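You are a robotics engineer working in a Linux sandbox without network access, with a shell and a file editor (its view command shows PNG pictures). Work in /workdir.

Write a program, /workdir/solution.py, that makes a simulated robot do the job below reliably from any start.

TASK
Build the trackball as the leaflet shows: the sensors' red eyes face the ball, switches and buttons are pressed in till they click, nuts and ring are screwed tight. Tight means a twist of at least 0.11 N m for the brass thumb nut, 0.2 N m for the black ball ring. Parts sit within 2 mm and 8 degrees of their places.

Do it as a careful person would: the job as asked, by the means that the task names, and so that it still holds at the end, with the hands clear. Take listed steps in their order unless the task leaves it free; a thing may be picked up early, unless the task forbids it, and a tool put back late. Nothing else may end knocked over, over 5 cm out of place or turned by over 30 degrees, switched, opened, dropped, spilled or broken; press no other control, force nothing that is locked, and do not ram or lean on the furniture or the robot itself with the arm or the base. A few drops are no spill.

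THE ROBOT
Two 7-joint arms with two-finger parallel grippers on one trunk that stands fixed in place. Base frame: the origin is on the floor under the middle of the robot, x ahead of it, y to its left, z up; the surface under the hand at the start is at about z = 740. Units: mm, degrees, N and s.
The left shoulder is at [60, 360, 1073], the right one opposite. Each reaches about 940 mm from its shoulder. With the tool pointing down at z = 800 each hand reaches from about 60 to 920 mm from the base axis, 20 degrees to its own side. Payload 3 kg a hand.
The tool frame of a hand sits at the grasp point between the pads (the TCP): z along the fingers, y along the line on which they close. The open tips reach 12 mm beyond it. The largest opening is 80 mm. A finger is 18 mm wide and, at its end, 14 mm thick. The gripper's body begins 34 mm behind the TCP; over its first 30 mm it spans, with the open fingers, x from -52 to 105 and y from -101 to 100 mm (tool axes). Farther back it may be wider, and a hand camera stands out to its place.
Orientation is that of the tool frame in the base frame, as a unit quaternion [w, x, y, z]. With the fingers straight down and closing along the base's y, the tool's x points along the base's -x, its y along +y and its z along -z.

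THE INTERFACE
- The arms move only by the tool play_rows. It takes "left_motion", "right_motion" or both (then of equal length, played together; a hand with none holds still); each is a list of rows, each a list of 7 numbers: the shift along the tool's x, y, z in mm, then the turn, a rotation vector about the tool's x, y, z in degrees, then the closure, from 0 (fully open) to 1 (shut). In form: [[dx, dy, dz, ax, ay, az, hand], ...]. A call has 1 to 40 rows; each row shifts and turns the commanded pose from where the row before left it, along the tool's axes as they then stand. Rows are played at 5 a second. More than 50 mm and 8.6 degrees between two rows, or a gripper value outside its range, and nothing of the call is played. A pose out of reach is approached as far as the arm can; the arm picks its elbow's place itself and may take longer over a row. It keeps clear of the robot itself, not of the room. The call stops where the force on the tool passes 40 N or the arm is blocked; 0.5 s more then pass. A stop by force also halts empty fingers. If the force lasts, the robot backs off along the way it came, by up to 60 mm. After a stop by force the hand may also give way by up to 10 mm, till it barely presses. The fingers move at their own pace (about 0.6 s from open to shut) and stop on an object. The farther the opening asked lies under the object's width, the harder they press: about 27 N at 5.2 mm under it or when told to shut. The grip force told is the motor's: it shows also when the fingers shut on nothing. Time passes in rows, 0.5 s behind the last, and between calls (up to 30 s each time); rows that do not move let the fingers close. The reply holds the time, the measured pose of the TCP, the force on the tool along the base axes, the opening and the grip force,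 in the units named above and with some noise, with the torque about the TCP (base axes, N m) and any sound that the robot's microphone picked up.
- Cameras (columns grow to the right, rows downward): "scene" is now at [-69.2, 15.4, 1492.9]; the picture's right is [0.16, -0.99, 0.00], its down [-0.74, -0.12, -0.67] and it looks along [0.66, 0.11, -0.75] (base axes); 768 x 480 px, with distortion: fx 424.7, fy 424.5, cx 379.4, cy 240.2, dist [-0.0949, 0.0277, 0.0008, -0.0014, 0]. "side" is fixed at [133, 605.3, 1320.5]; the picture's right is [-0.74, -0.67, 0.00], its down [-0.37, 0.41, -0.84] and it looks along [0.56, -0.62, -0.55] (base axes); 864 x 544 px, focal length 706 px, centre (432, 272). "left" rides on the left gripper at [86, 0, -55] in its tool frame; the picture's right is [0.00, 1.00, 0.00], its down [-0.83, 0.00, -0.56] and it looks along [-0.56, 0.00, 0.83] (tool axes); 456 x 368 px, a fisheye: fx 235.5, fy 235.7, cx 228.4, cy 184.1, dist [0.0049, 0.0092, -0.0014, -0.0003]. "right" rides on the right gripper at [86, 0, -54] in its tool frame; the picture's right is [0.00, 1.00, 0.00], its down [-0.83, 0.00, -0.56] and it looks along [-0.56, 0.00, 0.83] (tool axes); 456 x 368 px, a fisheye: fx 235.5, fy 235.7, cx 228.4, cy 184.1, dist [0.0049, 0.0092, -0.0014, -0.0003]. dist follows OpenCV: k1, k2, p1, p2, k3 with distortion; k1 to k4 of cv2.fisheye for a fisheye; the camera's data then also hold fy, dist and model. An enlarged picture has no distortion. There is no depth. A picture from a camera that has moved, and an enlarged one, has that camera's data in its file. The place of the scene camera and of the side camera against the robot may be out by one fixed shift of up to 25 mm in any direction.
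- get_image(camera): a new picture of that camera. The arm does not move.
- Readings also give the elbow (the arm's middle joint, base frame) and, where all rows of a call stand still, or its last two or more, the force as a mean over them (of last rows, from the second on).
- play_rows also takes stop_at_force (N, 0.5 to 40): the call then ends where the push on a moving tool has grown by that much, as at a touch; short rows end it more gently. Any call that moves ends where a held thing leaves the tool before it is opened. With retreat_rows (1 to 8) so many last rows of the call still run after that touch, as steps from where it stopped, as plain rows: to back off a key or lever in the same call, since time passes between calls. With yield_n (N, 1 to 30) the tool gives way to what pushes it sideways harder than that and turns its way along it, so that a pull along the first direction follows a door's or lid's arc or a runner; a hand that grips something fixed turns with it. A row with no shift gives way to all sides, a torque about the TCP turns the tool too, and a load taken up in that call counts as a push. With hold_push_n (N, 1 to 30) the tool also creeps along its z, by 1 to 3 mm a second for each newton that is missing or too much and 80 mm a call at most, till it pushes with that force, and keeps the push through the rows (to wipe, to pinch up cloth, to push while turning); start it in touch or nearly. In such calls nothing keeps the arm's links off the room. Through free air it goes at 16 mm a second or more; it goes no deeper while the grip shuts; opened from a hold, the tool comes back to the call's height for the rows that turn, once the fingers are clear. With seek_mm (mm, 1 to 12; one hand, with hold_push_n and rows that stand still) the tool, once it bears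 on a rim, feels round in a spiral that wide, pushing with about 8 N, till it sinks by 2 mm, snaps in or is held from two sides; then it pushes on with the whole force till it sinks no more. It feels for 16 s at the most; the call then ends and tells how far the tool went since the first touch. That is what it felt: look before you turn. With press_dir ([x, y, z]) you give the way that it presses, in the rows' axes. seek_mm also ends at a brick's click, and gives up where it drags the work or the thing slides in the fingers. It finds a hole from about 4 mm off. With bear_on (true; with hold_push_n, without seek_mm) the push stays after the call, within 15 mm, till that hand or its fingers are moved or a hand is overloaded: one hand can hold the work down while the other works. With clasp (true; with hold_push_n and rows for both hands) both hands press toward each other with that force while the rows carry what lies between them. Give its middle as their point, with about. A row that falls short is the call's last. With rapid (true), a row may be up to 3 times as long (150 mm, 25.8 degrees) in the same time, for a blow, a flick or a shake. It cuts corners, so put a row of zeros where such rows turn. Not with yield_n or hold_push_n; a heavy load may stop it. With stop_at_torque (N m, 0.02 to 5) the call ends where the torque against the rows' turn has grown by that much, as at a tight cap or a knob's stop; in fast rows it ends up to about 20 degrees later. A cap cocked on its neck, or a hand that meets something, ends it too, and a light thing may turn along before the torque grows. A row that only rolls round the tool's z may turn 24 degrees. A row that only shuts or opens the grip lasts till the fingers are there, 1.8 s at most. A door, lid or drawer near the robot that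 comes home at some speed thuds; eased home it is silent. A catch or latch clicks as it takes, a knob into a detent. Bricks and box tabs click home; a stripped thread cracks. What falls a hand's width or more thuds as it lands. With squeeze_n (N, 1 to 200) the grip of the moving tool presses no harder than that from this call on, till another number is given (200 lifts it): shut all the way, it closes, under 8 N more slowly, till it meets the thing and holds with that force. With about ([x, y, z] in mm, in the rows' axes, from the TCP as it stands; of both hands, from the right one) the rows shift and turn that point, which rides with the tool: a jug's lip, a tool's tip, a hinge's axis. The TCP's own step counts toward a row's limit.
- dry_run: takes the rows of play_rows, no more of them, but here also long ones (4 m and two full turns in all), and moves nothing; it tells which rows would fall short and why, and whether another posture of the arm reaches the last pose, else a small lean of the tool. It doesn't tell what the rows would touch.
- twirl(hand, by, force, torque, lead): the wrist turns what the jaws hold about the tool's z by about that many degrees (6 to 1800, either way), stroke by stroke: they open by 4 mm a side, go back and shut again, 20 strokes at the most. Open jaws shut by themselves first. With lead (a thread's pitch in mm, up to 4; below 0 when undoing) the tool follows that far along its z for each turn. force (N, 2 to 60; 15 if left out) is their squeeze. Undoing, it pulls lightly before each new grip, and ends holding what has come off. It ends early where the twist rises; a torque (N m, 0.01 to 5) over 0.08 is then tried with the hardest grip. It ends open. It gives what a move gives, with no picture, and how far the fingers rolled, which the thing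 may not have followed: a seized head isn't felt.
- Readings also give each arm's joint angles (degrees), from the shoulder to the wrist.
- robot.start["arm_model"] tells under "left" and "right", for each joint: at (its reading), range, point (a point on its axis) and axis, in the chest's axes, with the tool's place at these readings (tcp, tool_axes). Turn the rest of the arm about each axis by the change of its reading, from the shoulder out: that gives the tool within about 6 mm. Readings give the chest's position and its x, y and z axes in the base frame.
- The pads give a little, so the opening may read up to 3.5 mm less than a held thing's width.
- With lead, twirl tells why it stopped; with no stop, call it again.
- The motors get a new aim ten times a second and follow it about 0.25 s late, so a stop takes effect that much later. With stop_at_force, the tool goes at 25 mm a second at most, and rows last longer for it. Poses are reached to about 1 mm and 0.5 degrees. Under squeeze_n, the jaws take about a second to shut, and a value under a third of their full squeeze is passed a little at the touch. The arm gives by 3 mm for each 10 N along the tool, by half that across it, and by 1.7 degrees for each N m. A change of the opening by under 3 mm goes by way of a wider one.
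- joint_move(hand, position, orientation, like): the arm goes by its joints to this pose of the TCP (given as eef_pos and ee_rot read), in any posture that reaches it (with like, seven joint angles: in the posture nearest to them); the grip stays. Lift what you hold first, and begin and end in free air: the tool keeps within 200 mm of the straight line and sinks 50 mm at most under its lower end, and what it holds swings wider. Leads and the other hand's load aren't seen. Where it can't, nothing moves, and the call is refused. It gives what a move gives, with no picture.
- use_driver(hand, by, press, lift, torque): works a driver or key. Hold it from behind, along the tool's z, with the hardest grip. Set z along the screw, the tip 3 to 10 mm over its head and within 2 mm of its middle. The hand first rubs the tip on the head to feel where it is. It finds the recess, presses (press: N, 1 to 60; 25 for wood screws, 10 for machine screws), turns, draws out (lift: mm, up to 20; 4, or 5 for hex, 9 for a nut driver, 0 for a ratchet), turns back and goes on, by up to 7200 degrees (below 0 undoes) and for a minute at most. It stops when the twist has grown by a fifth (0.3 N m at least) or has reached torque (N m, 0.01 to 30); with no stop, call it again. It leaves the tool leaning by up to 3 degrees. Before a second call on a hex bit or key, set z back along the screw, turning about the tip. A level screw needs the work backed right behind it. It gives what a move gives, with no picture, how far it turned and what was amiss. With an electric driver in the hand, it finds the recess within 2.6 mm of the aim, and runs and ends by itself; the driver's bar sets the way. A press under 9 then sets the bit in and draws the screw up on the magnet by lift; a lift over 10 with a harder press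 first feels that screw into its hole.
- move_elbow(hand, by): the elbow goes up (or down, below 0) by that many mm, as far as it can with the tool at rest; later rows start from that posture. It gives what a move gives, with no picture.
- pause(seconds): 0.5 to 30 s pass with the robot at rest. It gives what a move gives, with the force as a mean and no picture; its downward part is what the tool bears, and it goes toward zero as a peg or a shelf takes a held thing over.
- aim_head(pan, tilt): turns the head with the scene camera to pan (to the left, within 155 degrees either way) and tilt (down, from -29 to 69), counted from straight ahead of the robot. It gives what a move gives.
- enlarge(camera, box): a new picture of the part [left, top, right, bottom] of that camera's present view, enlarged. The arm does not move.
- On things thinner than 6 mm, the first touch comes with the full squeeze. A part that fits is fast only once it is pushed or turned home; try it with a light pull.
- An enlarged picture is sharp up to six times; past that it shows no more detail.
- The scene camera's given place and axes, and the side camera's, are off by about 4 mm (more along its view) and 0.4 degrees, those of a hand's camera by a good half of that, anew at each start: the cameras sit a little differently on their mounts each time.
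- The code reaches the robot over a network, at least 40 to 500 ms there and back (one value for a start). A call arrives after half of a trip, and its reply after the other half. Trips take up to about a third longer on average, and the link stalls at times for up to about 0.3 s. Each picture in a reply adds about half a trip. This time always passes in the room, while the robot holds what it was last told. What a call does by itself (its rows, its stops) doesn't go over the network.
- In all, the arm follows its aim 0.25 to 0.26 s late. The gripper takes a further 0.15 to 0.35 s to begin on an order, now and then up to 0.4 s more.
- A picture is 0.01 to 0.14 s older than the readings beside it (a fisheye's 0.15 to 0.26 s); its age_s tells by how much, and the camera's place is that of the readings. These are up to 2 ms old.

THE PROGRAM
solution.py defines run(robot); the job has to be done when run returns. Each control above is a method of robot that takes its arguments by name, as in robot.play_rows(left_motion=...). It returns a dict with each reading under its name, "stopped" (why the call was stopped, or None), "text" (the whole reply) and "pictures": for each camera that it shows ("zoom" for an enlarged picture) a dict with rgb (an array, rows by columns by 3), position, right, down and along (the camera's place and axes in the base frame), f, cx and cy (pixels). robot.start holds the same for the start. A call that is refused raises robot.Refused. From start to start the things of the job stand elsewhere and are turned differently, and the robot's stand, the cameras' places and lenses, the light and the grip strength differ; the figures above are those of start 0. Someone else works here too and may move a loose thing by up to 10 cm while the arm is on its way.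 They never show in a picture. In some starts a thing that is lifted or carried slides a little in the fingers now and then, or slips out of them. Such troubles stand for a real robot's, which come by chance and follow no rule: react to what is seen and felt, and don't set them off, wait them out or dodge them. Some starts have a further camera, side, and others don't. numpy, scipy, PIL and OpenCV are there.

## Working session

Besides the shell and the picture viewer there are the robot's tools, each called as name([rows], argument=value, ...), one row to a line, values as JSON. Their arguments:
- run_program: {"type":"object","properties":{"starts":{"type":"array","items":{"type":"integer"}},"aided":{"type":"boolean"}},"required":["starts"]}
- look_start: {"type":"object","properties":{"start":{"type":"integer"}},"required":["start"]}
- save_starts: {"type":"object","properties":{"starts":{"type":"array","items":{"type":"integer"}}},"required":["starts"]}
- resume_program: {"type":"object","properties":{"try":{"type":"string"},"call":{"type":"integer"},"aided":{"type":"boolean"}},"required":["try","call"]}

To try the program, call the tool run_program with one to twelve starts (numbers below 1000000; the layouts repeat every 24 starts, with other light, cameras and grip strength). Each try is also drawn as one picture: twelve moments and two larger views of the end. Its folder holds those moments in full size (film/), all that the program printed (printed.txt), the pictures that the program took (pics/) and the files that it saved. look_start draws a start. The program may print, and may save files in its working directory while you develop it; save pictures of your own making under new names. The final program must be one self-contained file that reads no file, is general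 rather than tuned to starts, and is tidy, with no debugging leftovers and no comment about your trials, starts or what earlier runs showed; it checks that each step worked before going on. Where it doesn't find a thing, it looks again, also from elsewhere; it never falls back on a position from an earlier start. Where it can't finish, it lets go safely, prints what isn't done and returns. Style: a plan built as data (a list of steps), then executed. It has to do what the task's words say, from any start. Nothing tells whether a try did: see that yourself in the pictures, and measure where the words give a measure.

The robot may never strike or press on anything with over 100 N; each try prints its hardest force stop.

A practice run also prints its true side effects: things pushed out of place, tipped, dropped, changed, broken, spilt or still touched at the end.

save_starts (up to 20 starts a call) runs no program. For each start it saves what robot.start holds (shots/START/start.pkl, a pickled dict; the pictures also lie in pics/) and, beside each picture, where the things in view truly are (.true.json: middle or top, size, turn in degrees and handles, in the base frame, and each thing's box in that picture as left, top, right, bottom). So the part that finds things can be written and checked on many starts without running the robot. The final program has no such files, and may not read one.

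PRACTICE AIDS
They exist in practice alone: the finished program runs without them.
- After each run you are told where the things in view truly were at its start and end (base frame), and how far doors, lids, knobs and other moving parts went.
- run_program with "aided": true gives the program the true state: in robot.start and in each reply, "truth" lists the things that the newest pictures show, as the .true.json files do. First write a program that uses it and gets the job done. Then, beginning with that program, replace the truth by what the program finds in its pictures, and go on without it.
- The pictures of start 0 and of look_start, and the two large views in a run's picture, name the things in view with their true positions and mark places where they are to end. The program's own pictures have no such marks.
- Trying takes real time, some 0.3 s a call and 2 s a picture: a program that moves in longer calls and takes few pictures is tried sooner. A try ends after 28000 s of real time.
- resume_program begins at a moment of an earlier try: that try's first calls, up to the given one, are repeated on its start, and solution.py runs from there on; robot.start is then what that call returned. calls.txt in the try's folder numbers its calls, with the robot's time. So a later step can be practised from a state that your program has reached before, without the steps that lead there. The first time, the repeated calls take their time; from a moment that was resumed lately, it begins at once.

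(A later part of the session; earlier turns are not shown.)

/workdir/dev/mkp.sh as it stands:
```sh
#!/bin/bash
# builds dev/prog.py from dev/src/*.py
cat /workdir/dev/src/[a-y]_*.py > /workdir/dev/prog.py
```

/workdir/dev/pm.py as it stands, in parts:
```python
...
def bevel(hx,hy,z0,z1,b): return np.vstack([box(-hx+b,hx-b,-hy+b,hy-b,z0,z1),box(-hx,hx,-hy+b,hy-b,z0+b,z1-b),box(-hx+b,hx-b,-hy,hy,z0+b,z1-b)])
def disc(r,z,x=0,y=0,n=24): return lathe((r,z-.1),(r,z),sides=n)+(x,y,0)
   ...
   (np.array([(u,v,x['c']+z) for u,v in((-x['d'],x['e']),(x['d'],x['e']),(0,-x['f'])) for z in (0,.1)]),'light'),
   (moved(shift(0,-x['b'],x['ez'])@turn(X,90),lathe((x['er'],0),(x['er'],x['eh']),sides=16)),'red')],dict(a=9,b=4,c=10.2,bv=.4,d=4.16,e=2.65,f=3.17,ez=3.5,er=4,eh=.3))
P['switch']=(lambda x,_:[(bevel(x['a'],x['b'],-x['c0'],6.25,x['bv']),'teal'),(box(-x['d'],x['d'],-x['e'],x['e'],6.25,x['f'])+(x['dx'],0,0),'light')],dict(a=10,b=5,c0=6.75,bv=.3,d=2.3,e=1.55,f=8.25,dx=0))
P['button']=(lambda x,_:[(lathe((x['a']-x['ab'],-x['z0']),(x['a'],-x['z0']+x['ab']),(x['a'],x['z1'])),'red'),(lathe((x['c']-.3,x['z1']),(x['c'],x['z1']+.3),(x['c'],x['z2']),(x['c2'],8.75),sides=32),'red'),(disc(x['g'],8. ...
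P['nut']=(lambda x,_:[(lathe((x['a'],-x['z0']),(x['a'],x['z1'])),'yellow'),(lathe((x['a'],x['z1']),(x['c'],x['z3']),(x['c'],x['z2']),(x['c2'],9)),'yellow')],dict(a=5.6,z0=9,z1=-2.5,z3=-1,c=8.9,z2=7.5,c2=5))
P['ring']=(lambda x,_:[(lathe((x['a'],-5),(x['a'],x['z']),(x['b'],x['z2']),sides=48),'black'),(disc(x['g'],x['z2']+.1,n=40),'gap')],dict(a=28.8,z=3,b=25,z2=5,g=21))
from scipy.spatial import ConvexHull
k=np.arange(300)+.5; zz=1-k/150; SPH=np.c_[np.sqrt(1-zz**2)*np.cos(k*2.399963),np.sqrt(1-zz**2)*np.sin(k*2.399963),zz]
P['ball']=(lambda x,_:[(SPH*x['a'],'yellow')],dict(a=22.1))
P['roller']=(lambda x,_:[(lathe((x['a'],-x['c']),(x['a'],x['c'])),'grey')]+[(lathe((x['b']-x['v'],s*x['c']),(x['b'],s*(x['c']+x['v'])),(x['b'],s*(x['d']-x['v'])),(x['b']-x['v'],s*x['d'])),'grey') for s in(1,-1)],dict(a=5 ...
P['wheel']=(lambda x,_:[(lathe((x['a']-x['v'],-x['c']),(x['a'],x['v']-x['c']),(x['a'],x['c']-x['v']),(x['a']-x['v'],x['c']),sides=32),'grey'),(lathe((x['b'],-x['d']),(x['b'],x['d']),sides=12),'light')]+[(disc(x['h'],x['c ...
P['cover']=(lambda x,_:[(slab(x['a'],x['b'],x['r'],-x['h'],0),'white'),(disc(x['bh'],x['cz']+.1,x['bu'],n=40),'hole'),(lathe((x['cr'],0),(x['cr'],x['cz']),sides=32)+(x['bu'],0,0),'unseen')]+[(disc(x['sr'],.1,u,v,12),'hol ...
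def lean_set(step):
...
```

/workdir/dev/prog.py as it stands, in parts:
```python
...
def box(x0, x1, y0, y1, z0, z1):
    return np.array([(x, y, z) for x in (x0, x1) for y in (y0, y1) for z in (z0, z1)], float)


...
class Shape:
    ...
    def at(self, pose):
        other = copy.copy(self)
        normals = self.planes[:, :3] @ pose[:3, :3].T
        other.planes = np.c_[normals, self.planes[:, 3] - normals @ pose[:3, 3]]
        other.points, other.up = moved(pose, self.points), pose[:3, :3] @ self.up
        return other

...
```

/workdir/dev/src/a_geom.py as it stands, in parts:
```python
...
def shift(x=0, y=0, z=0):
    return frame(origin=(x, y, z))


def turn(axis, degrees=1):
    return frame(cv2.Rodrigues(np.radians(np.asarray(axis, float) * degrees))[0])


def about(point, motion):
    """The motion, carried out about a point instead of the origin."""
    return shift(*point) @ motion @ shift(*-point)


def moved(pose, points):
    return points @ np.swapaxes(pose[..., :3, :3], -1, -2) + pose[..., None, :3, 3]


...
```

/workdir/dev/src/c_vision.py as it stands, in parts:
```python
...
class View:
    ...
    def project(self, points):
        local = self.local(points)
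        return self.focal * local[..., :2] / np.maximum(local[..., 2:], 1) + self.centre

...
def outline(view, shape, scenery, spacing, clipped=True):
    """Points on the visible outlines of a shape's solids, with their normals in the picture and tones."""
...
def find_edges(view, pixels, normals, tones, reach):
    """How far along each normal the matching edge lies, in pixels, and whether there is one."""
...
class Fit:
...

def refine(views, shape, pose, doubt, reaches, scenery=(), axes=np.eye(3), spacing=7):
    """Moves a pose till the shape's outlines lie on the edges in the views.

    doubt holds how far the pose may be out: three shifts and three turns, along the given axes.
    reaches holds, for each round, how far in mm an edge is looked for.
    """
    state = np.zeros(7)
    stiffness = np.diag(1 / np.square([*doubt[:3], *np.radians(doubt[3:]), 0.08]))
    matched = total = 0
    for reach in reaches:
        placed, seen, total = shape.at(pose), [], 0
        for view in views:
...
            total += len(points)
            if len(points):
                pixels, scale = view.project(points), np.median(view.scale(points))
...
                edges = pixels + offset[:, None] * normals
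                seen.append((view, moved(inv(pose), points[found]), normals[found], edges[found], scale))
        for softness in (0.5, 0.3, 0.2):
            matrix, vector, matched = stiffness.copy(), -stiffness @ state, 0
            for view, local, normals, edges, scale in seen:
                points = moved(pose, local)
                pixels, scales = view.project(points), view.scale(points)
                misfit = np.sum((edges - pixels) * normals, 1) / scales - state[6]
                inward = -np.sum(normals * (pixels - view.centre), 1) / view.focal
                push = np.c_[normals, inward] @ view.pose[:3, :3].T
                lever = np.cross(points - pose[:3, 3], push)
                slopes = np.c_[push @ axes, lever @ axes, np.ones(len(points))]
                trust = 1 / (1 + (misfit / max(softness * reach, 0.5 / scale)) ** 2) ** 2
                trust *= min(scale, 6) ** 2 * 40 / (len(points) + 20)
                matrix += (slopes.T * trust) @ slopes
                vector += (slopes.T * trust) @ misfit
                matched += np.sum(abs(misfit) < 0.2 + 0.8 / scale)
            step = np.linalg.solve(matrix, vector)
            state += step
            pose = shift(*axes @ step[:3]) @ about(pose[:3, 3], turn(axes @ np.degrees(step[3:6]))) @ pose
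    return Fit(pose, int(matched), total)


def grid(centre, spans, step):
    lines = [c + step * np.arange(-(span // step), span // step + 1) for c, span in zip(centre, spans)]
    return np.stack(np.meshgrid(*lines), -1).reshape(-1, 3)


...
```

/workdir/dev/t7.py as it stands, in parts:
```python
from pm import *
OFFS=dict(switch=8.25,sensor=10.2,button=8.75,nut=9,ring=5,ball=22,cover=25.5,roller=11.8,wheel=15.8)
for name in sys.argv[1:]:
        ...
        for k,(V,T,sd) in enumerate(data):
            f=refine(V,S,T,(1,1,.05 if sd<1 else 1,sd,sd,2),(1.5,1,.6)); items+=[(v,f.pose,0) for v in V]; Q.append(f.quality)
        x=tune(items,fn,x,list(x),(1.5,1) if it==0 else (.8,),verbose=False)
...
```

View /tmp/m.png

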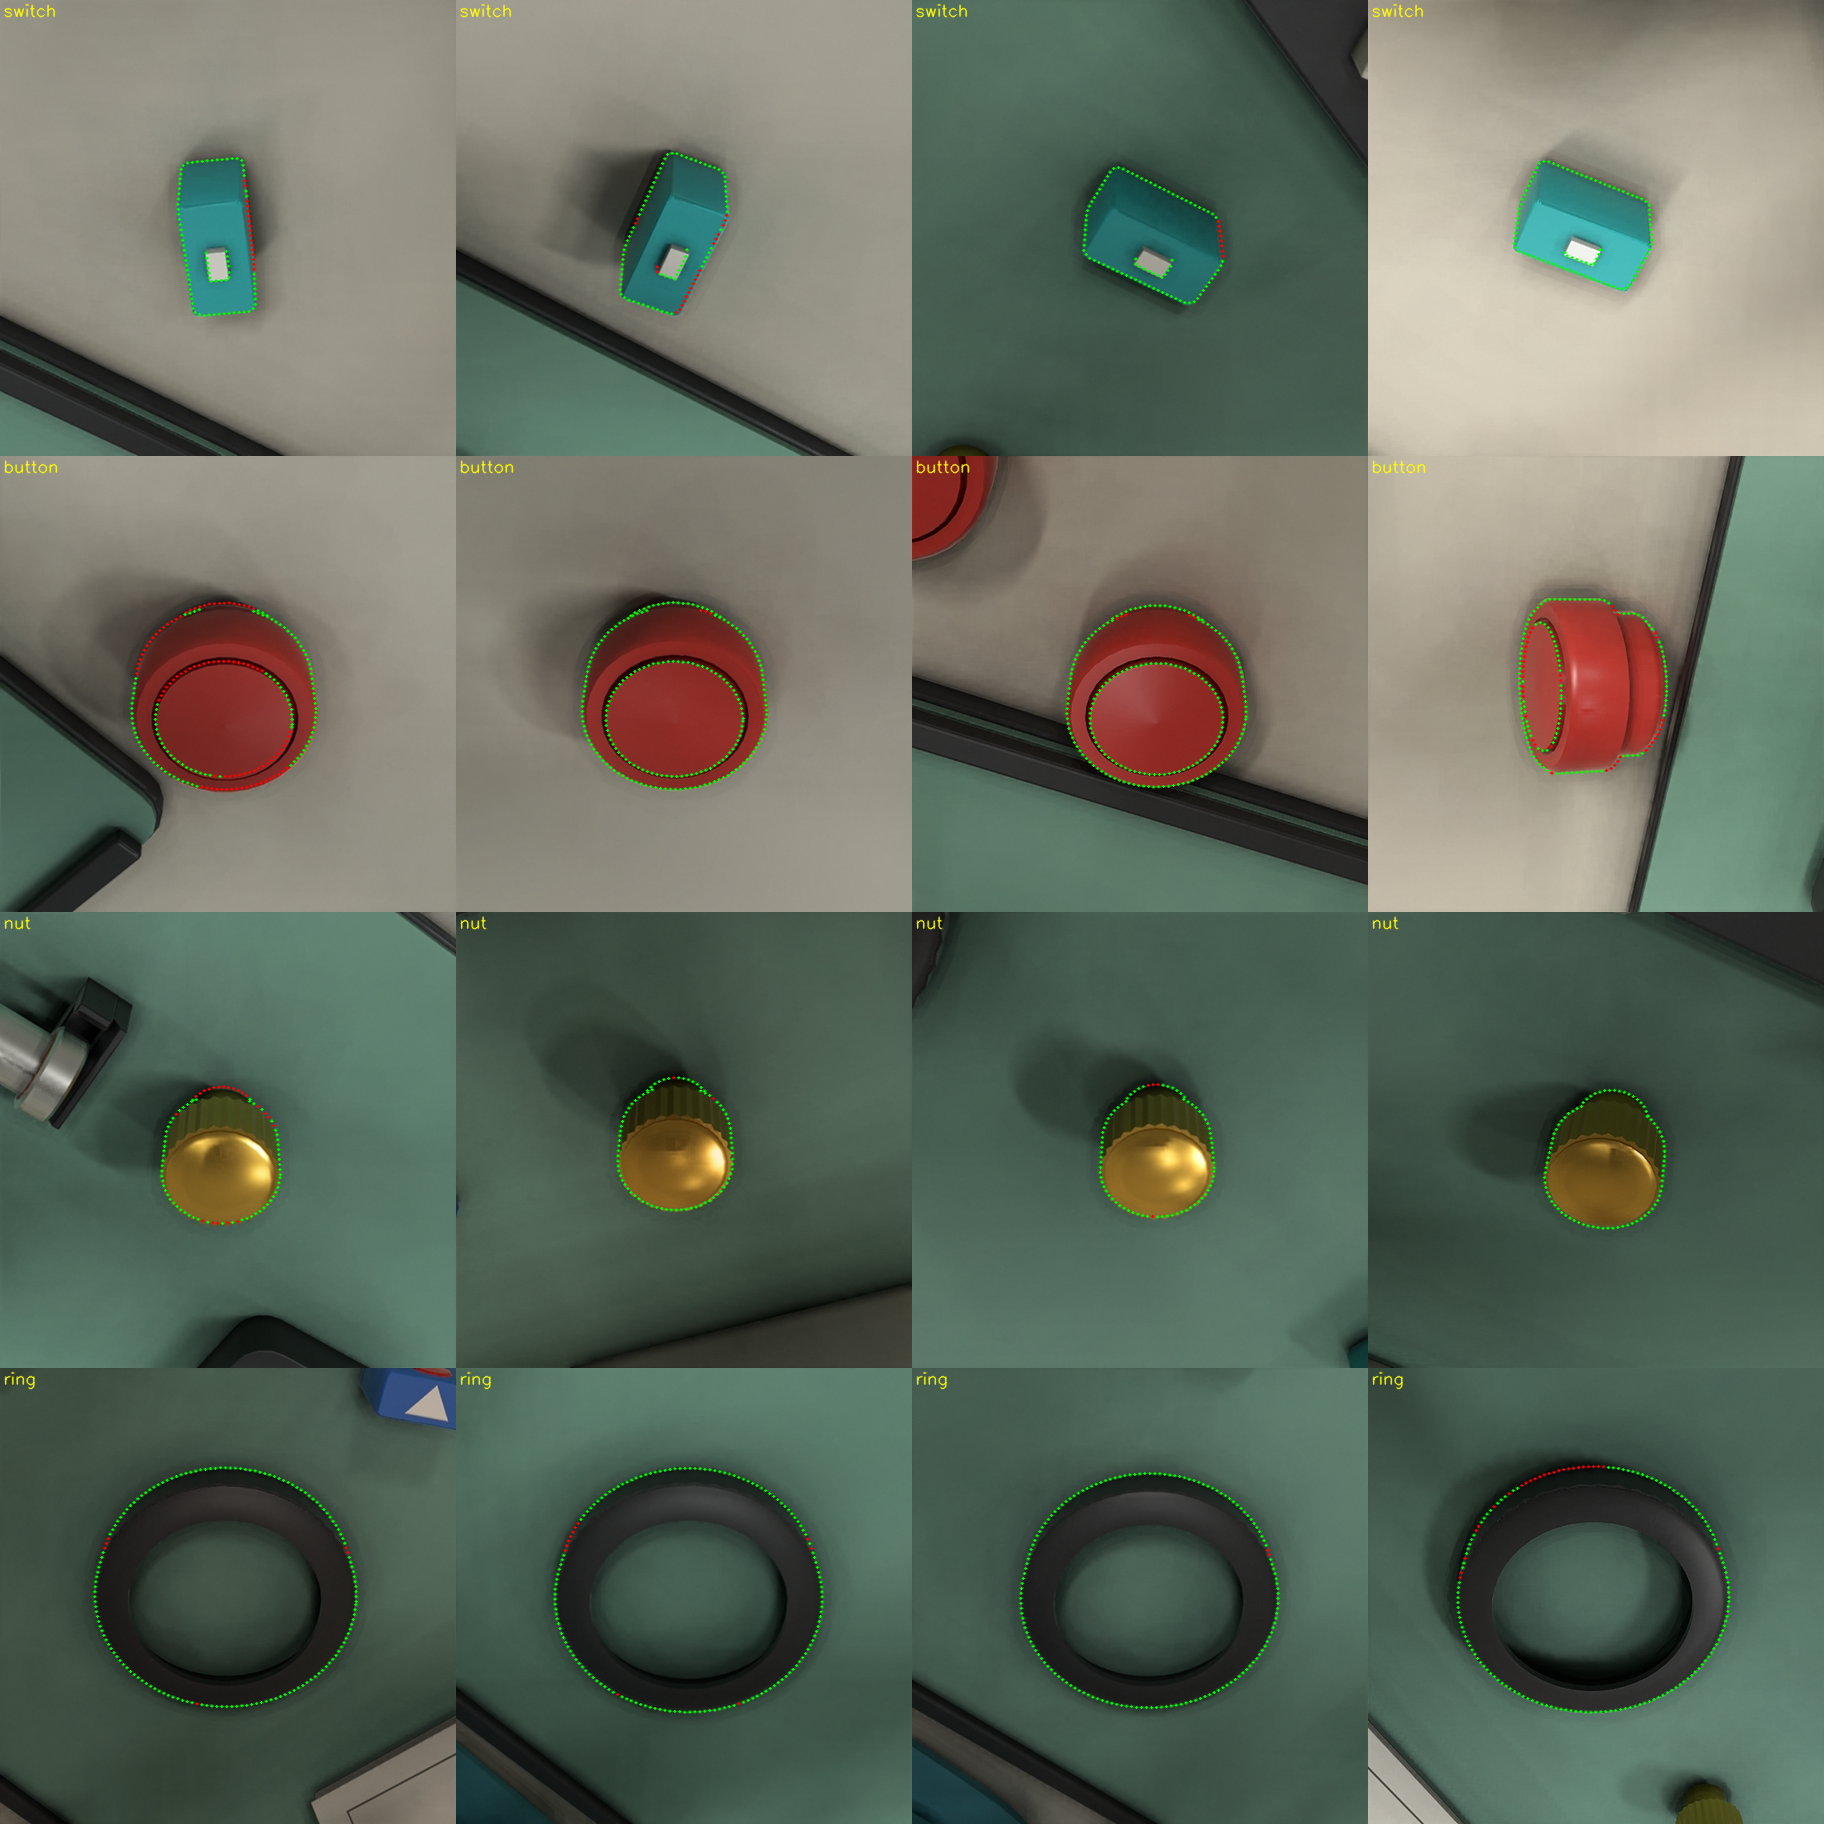

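View /tmp/m2.png

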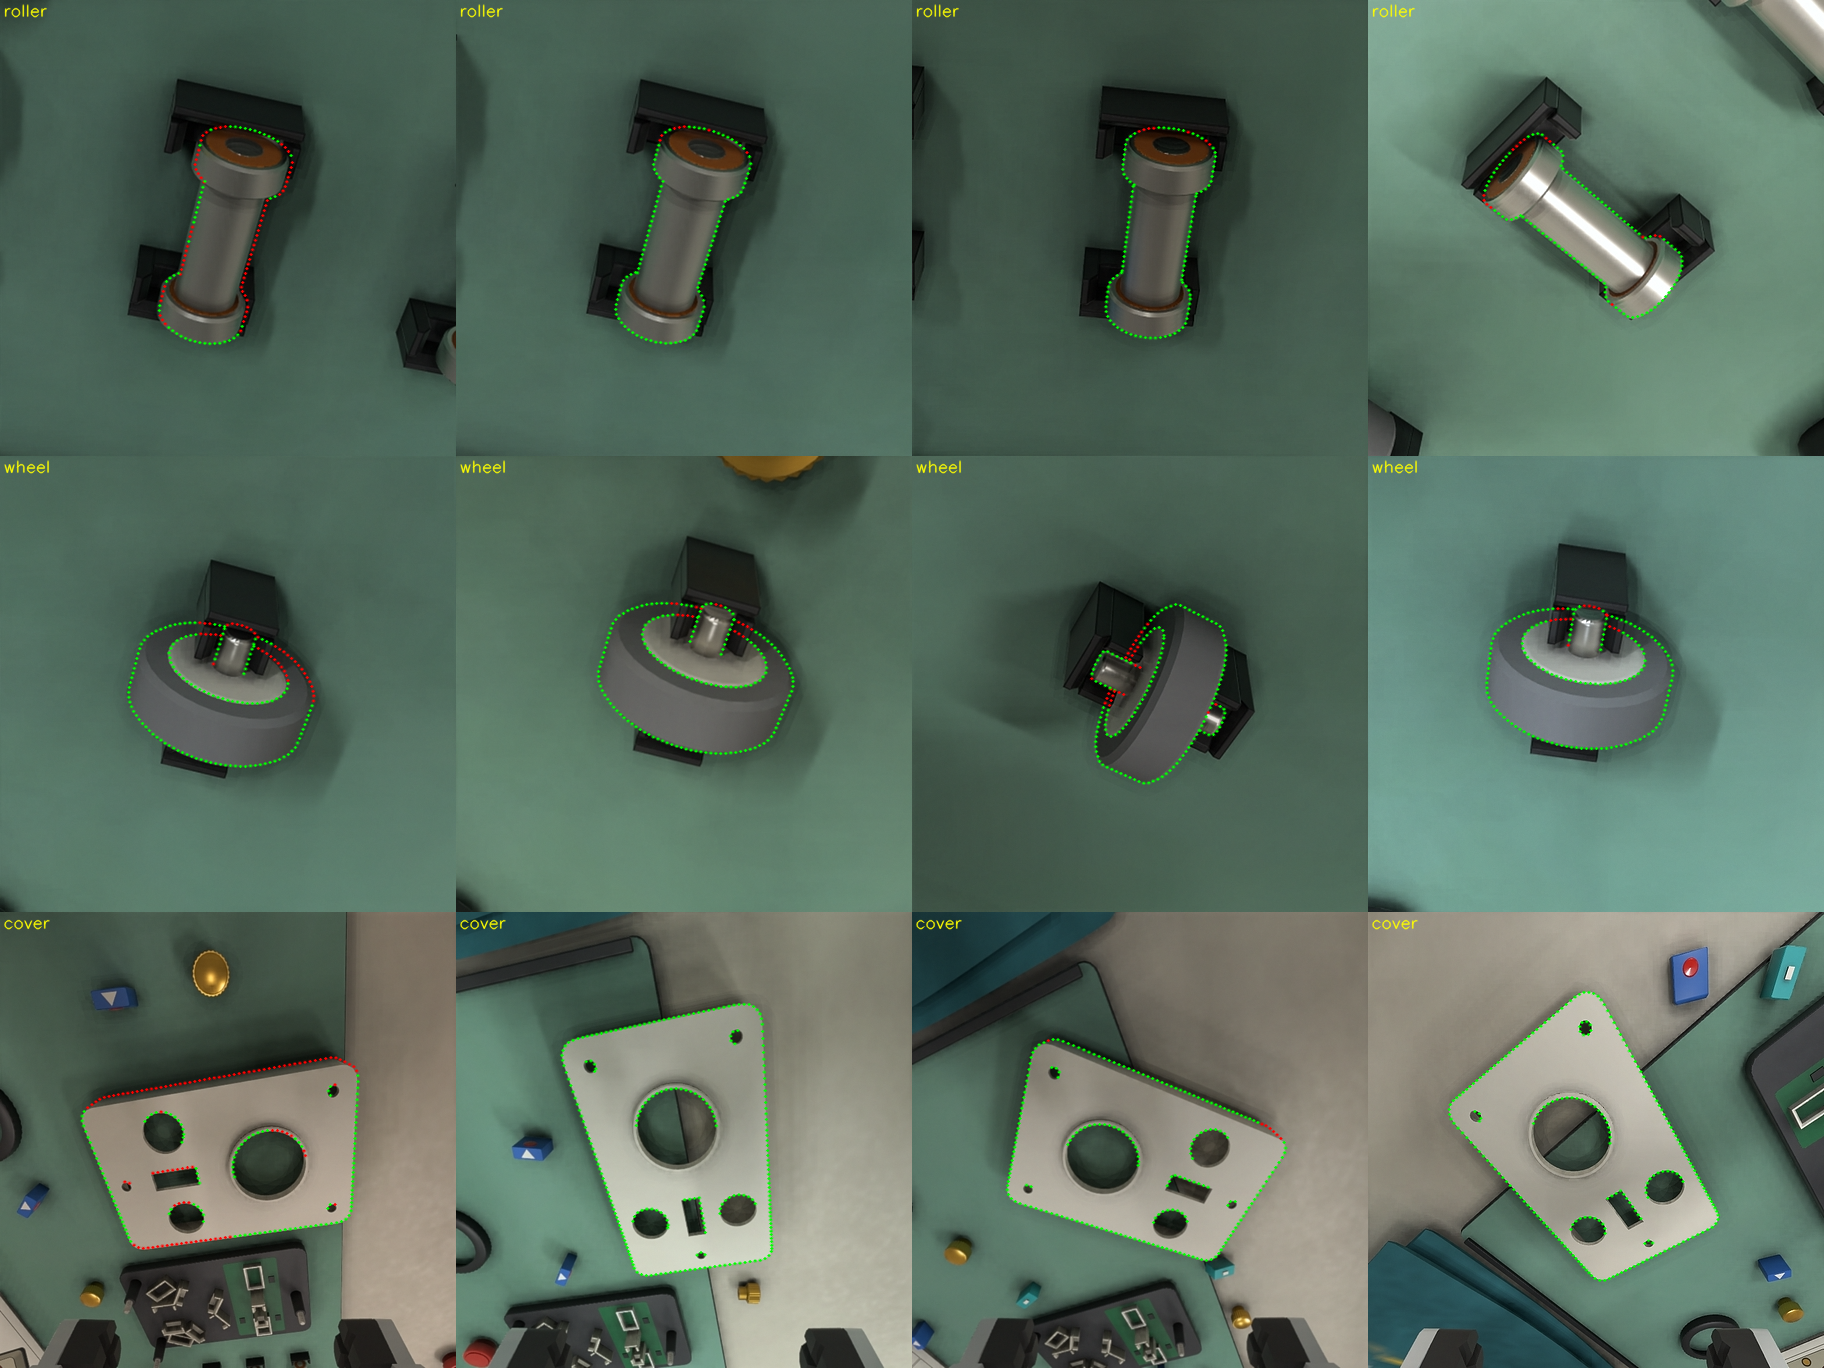

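```bash
cd /workdir/dev; python - <<'E'
s=open('src/c_vision.py').read()
a=s.index('def refine'); b=s.index('def grid')
s=s[:a]+'''def refine(views, shape, pose, doubt, reaches, scenery=(), axes=np.eye(3), spacing=7):
    """Moves a pose till the shape's outlines lie on the edges in the views.

    doubt holds how far the pose may be out: three shifts and three turns, along the given axes.
    reaches holds, for each round, how far in mm an edge is looked for. Besides the pose, the fit
    allows for outlines that look a little fat, and for a small drift of all views but the last.
    """
    drifts = [0.45] * (2 * len(views) - 2) + [0.01] * 2
    stiffness = np.diag(1 / np.square([*doubt[:3], *np.radians(doubt[3:]), 0.08, *drifts]))
    state = np.zeros(len(stiffness))
    matched = total = 0
    for reach in reaches:
        placed, seen, total = shape.at(pose), [], 0
        for index, view in enumerate(views):
            points, normals, tones = outline(view, placed, [*view.blockers, *scenery], spacing)
            total += len(points)
            if len(points):
                slack = np.zeros((len(points), len(state) - 6))
                slack[:, 0], slack[:, 1 + 2 * index:3 + 2 * index] = 1, normals
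                scale = np.median(view.scale(points))
                pixels = view.project(points) + normals * scale * (slack @ state[6:])[:, None]
                offset, found = find_edges(view, pixels, normals, tones, max(reach * scale, 2.5))
                edges = pixels + offset[:, None] * normals
                seen.append((view, scale, *(a[found] for a in (moved(inv(pose), points), normals, edges, slack))))
        for softness in (0.5, 0.3, 0.2):
            matrix, vector, matched = stiffness.copy(), -stiffness @ state, 0
            for view, scale, local, normals, edges, slack in seen:
                points = moved(pose, local)
                pixels = view.project(points)
                misfit = np.sum((edges - pixels) * normals, 1) / view.scale(points) - slack @ state[6:]
                inward = -np.sum(normals * (pixels - view.centre), 1) / view.focal
                push = np.c_[normals, inward] @ view.pose[:3, :3].T
                slopes = np.c_[push @ axes, np.cross(points - pose[:3, 3], push) @ axes, slack]
                trust = 1 / (1 + (misfit / max(softness * reach, 0.15, 0.5 / scale)) ** 2) ** 2
                trust *= min(scale, 6) ** 2 * 40 / (len(points) + 20)
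                matrix += (slopes.T * trust) @ slopes
                vector += (slopes.T * trust) @ misfit
                matched += np.sum(abs(misfit) < 0.2 + 0.8 / scale)
            step = np.linalg.solve(matrix, vector)
            state += step
            pose = shift(*axes @ step[:3]) @ about(pose[:3, 3], turn(axes @ np.degrees(step[3:6]))) @ pose
    return Fit(pose, int(matched), total)


'''+s[b:]
open('src/c_vision.py','w').write(s)
s=open('pm.py').read()
s=s.replace("bevel(x['a'],x['b'],-x['c0'],6.25,x['bv']),'teal'),(box(-x['d'],x['d'],-x['e'],x['e'],6.25,x['f'])+(x['dx'],0,0),'light')],dict(a=10,b=5,c0=6.75,bv=.3,d=2.3,e=1.55,f=8.25,dx=0))","bevel(x['a'],x['b'],-x['c0'],x['c1'],.3),'teal'),(box(-x['d'],x['d'],-x['e'],x['e'],x['c1'],x['f']),'light')],dict(a=9.9,b=4.9,c0=7,c1=7,d=2.4,e=1.45,f=8.6))")
s=s.replace("dict(a=11.7,ab=1,z0=8.75,z1=-1.35,c=14,z2=6.75,c2=12,g=10.2)","dict(a=11.60,ab=1.39,z0=8.46,z1=-1.53,c=13.84,z2=7.32,c2=12.56,g=10.23,z3=8.75)").replace("(x['c2'],8.75)","(x['c2'],x['z3'])").replace("disc(x['g'],8.85)","disc(x['g'],x['z3']+.1)")
s=s.replace("dict(a=5.6,z0=9,z1=-2.5,z3=-1,c=8.9,z2=7.5,c2=5)","dict(a=5.87,z0=9.,z1=-2.80,z3=-0.99,c=8.91,z2=7.79,c2=4.87)")
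s=s.replace("(x['b'],x['z2']),sides=48),'black'),(disc(x['g'],x['z2']+.1,n=40),'gap')],dict(a=28.8,z=3,b=25,z2=5,g=21))","(x['g']+1,x['z2']),sides=48),'black'),(disc(x['g'],x['z2']+.1,n=40),'gap')],dict(a=29.2,z=3,z2=5,g=21))")
s=s.replace("dict(a=5.2,b=7,c=11,d=15.6,v=.6)","dict(a=5.00,b=6.97,c=11.18,d=15.88,v=0.29)").replace("h=9))","h=9.5))").replace("dict(a=22.1)","dict(a=21.9)")
s=s.replace("dict(a=78.6,b=50.6,r=8.5,h=25.5,bh=22.6,cz=3.5,bu=26,cr=24.5,sr=3.1,kr=12,sx=14.5,sy=6)","dict(a=79.08,b=51.08,r=9.09,h=23.43,bh=22.70,cz=3.39,bu=26.1,cr=24.50,sr=2.97,kr=12.14,sx=14.41,sy=6.02)")
s=s.replace("dict(a=9,b=4,c=10.2,bv=.4,d=4.16,e=2.65,f=3.17,ez=3.5,er=4,eh=.3)","dict(a=8.92,b=3.92,c=10.2,bv=0.43,d=4.05,e=2.6,f=3.05,ez=3.7,er=3.8,eh=0.5)")
open('pm.py','w').write(s)
s=open('t7.py').read()
s=s.replace("switch=8.25","switch=8.5").replace("(1,1,.05 if sd<1 else 1,sd,sd,2),(1.5,1,.6)); items+=[(v,f.pose,0) for v in V]; Q.append(f.quality)","(1,1,.05 if sd<1 else 1,sd,sd,2),(1.5,1,.6)); Q.append(f.quality); items+=[(v,refine([v],S,f.pose,(.5,.5,.01,.01,.01,.01),(1,.6),axes=v.pose[:3,:3]).pose,0) for v in V]")
open('t7.py','w').write(s)
E
./mkp.sh; python t7.py switch button nut sensor > /tmp/o1 2>&1 & python t7.py ring ball roller wheel cover > /tmp/o2 2>&1; wait; cat /tmp/o1 /tmp/o2
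python -c "
import cv2,numpy as np
cv2.imwrite('/tmp/m.png',np.vstack([cv2.imread(f'/tmp/{n}.png')[70:390] for n in ('sensor','ball','ring')]))"
```

```text
switch 0.95 0.88 dict(a=9.83,b=4.82,c0=7.36,c1=7.18,d=2.41,e=1.41,f=8.62)
button 0.95 0.91 dict(a=11.66,ab=1.65,z0=8.62,z1=-1.52,c=13.86,z2=7.24,c2=12.53,g=10.23,z3=8.80)
nut 0.95 0.64 dict(a=5.84,z0=9.25,z1=-3.08,z3=-0.91,c=8.91,z2=7.89,c2=5.18)
sensor 0.97 0.92 dict(a=8.91,b=3.91,c=10.08,bv=0.33,d=4.04,e=2.62,f=3.02,ez=3.57,er=3.81,eh=0.44)
ring 0.79 0.72 dict(a=29.52,z=3.28,z2=2.87,g=20.76)
ball 0.85 0.72 dict(a=21.70)
roller 0.9 0.86 dict(a=5.00,b=6.98,c=11.19,d=15.88,v=0.32)
wheel 0.86 0.83 dict(a=14.00,b=2.47,c=4.54,d=10.80,v=1.06,h=9.47)
cover 0.99 0.98 dict(a=79.13,b=51.06,r=9.10,h=23.35,bh=22.73,cz=3.33,bu=26.14,cr=24.50,sr=2.95,kr=12.16,sx=14.45,sy=5.95)
```

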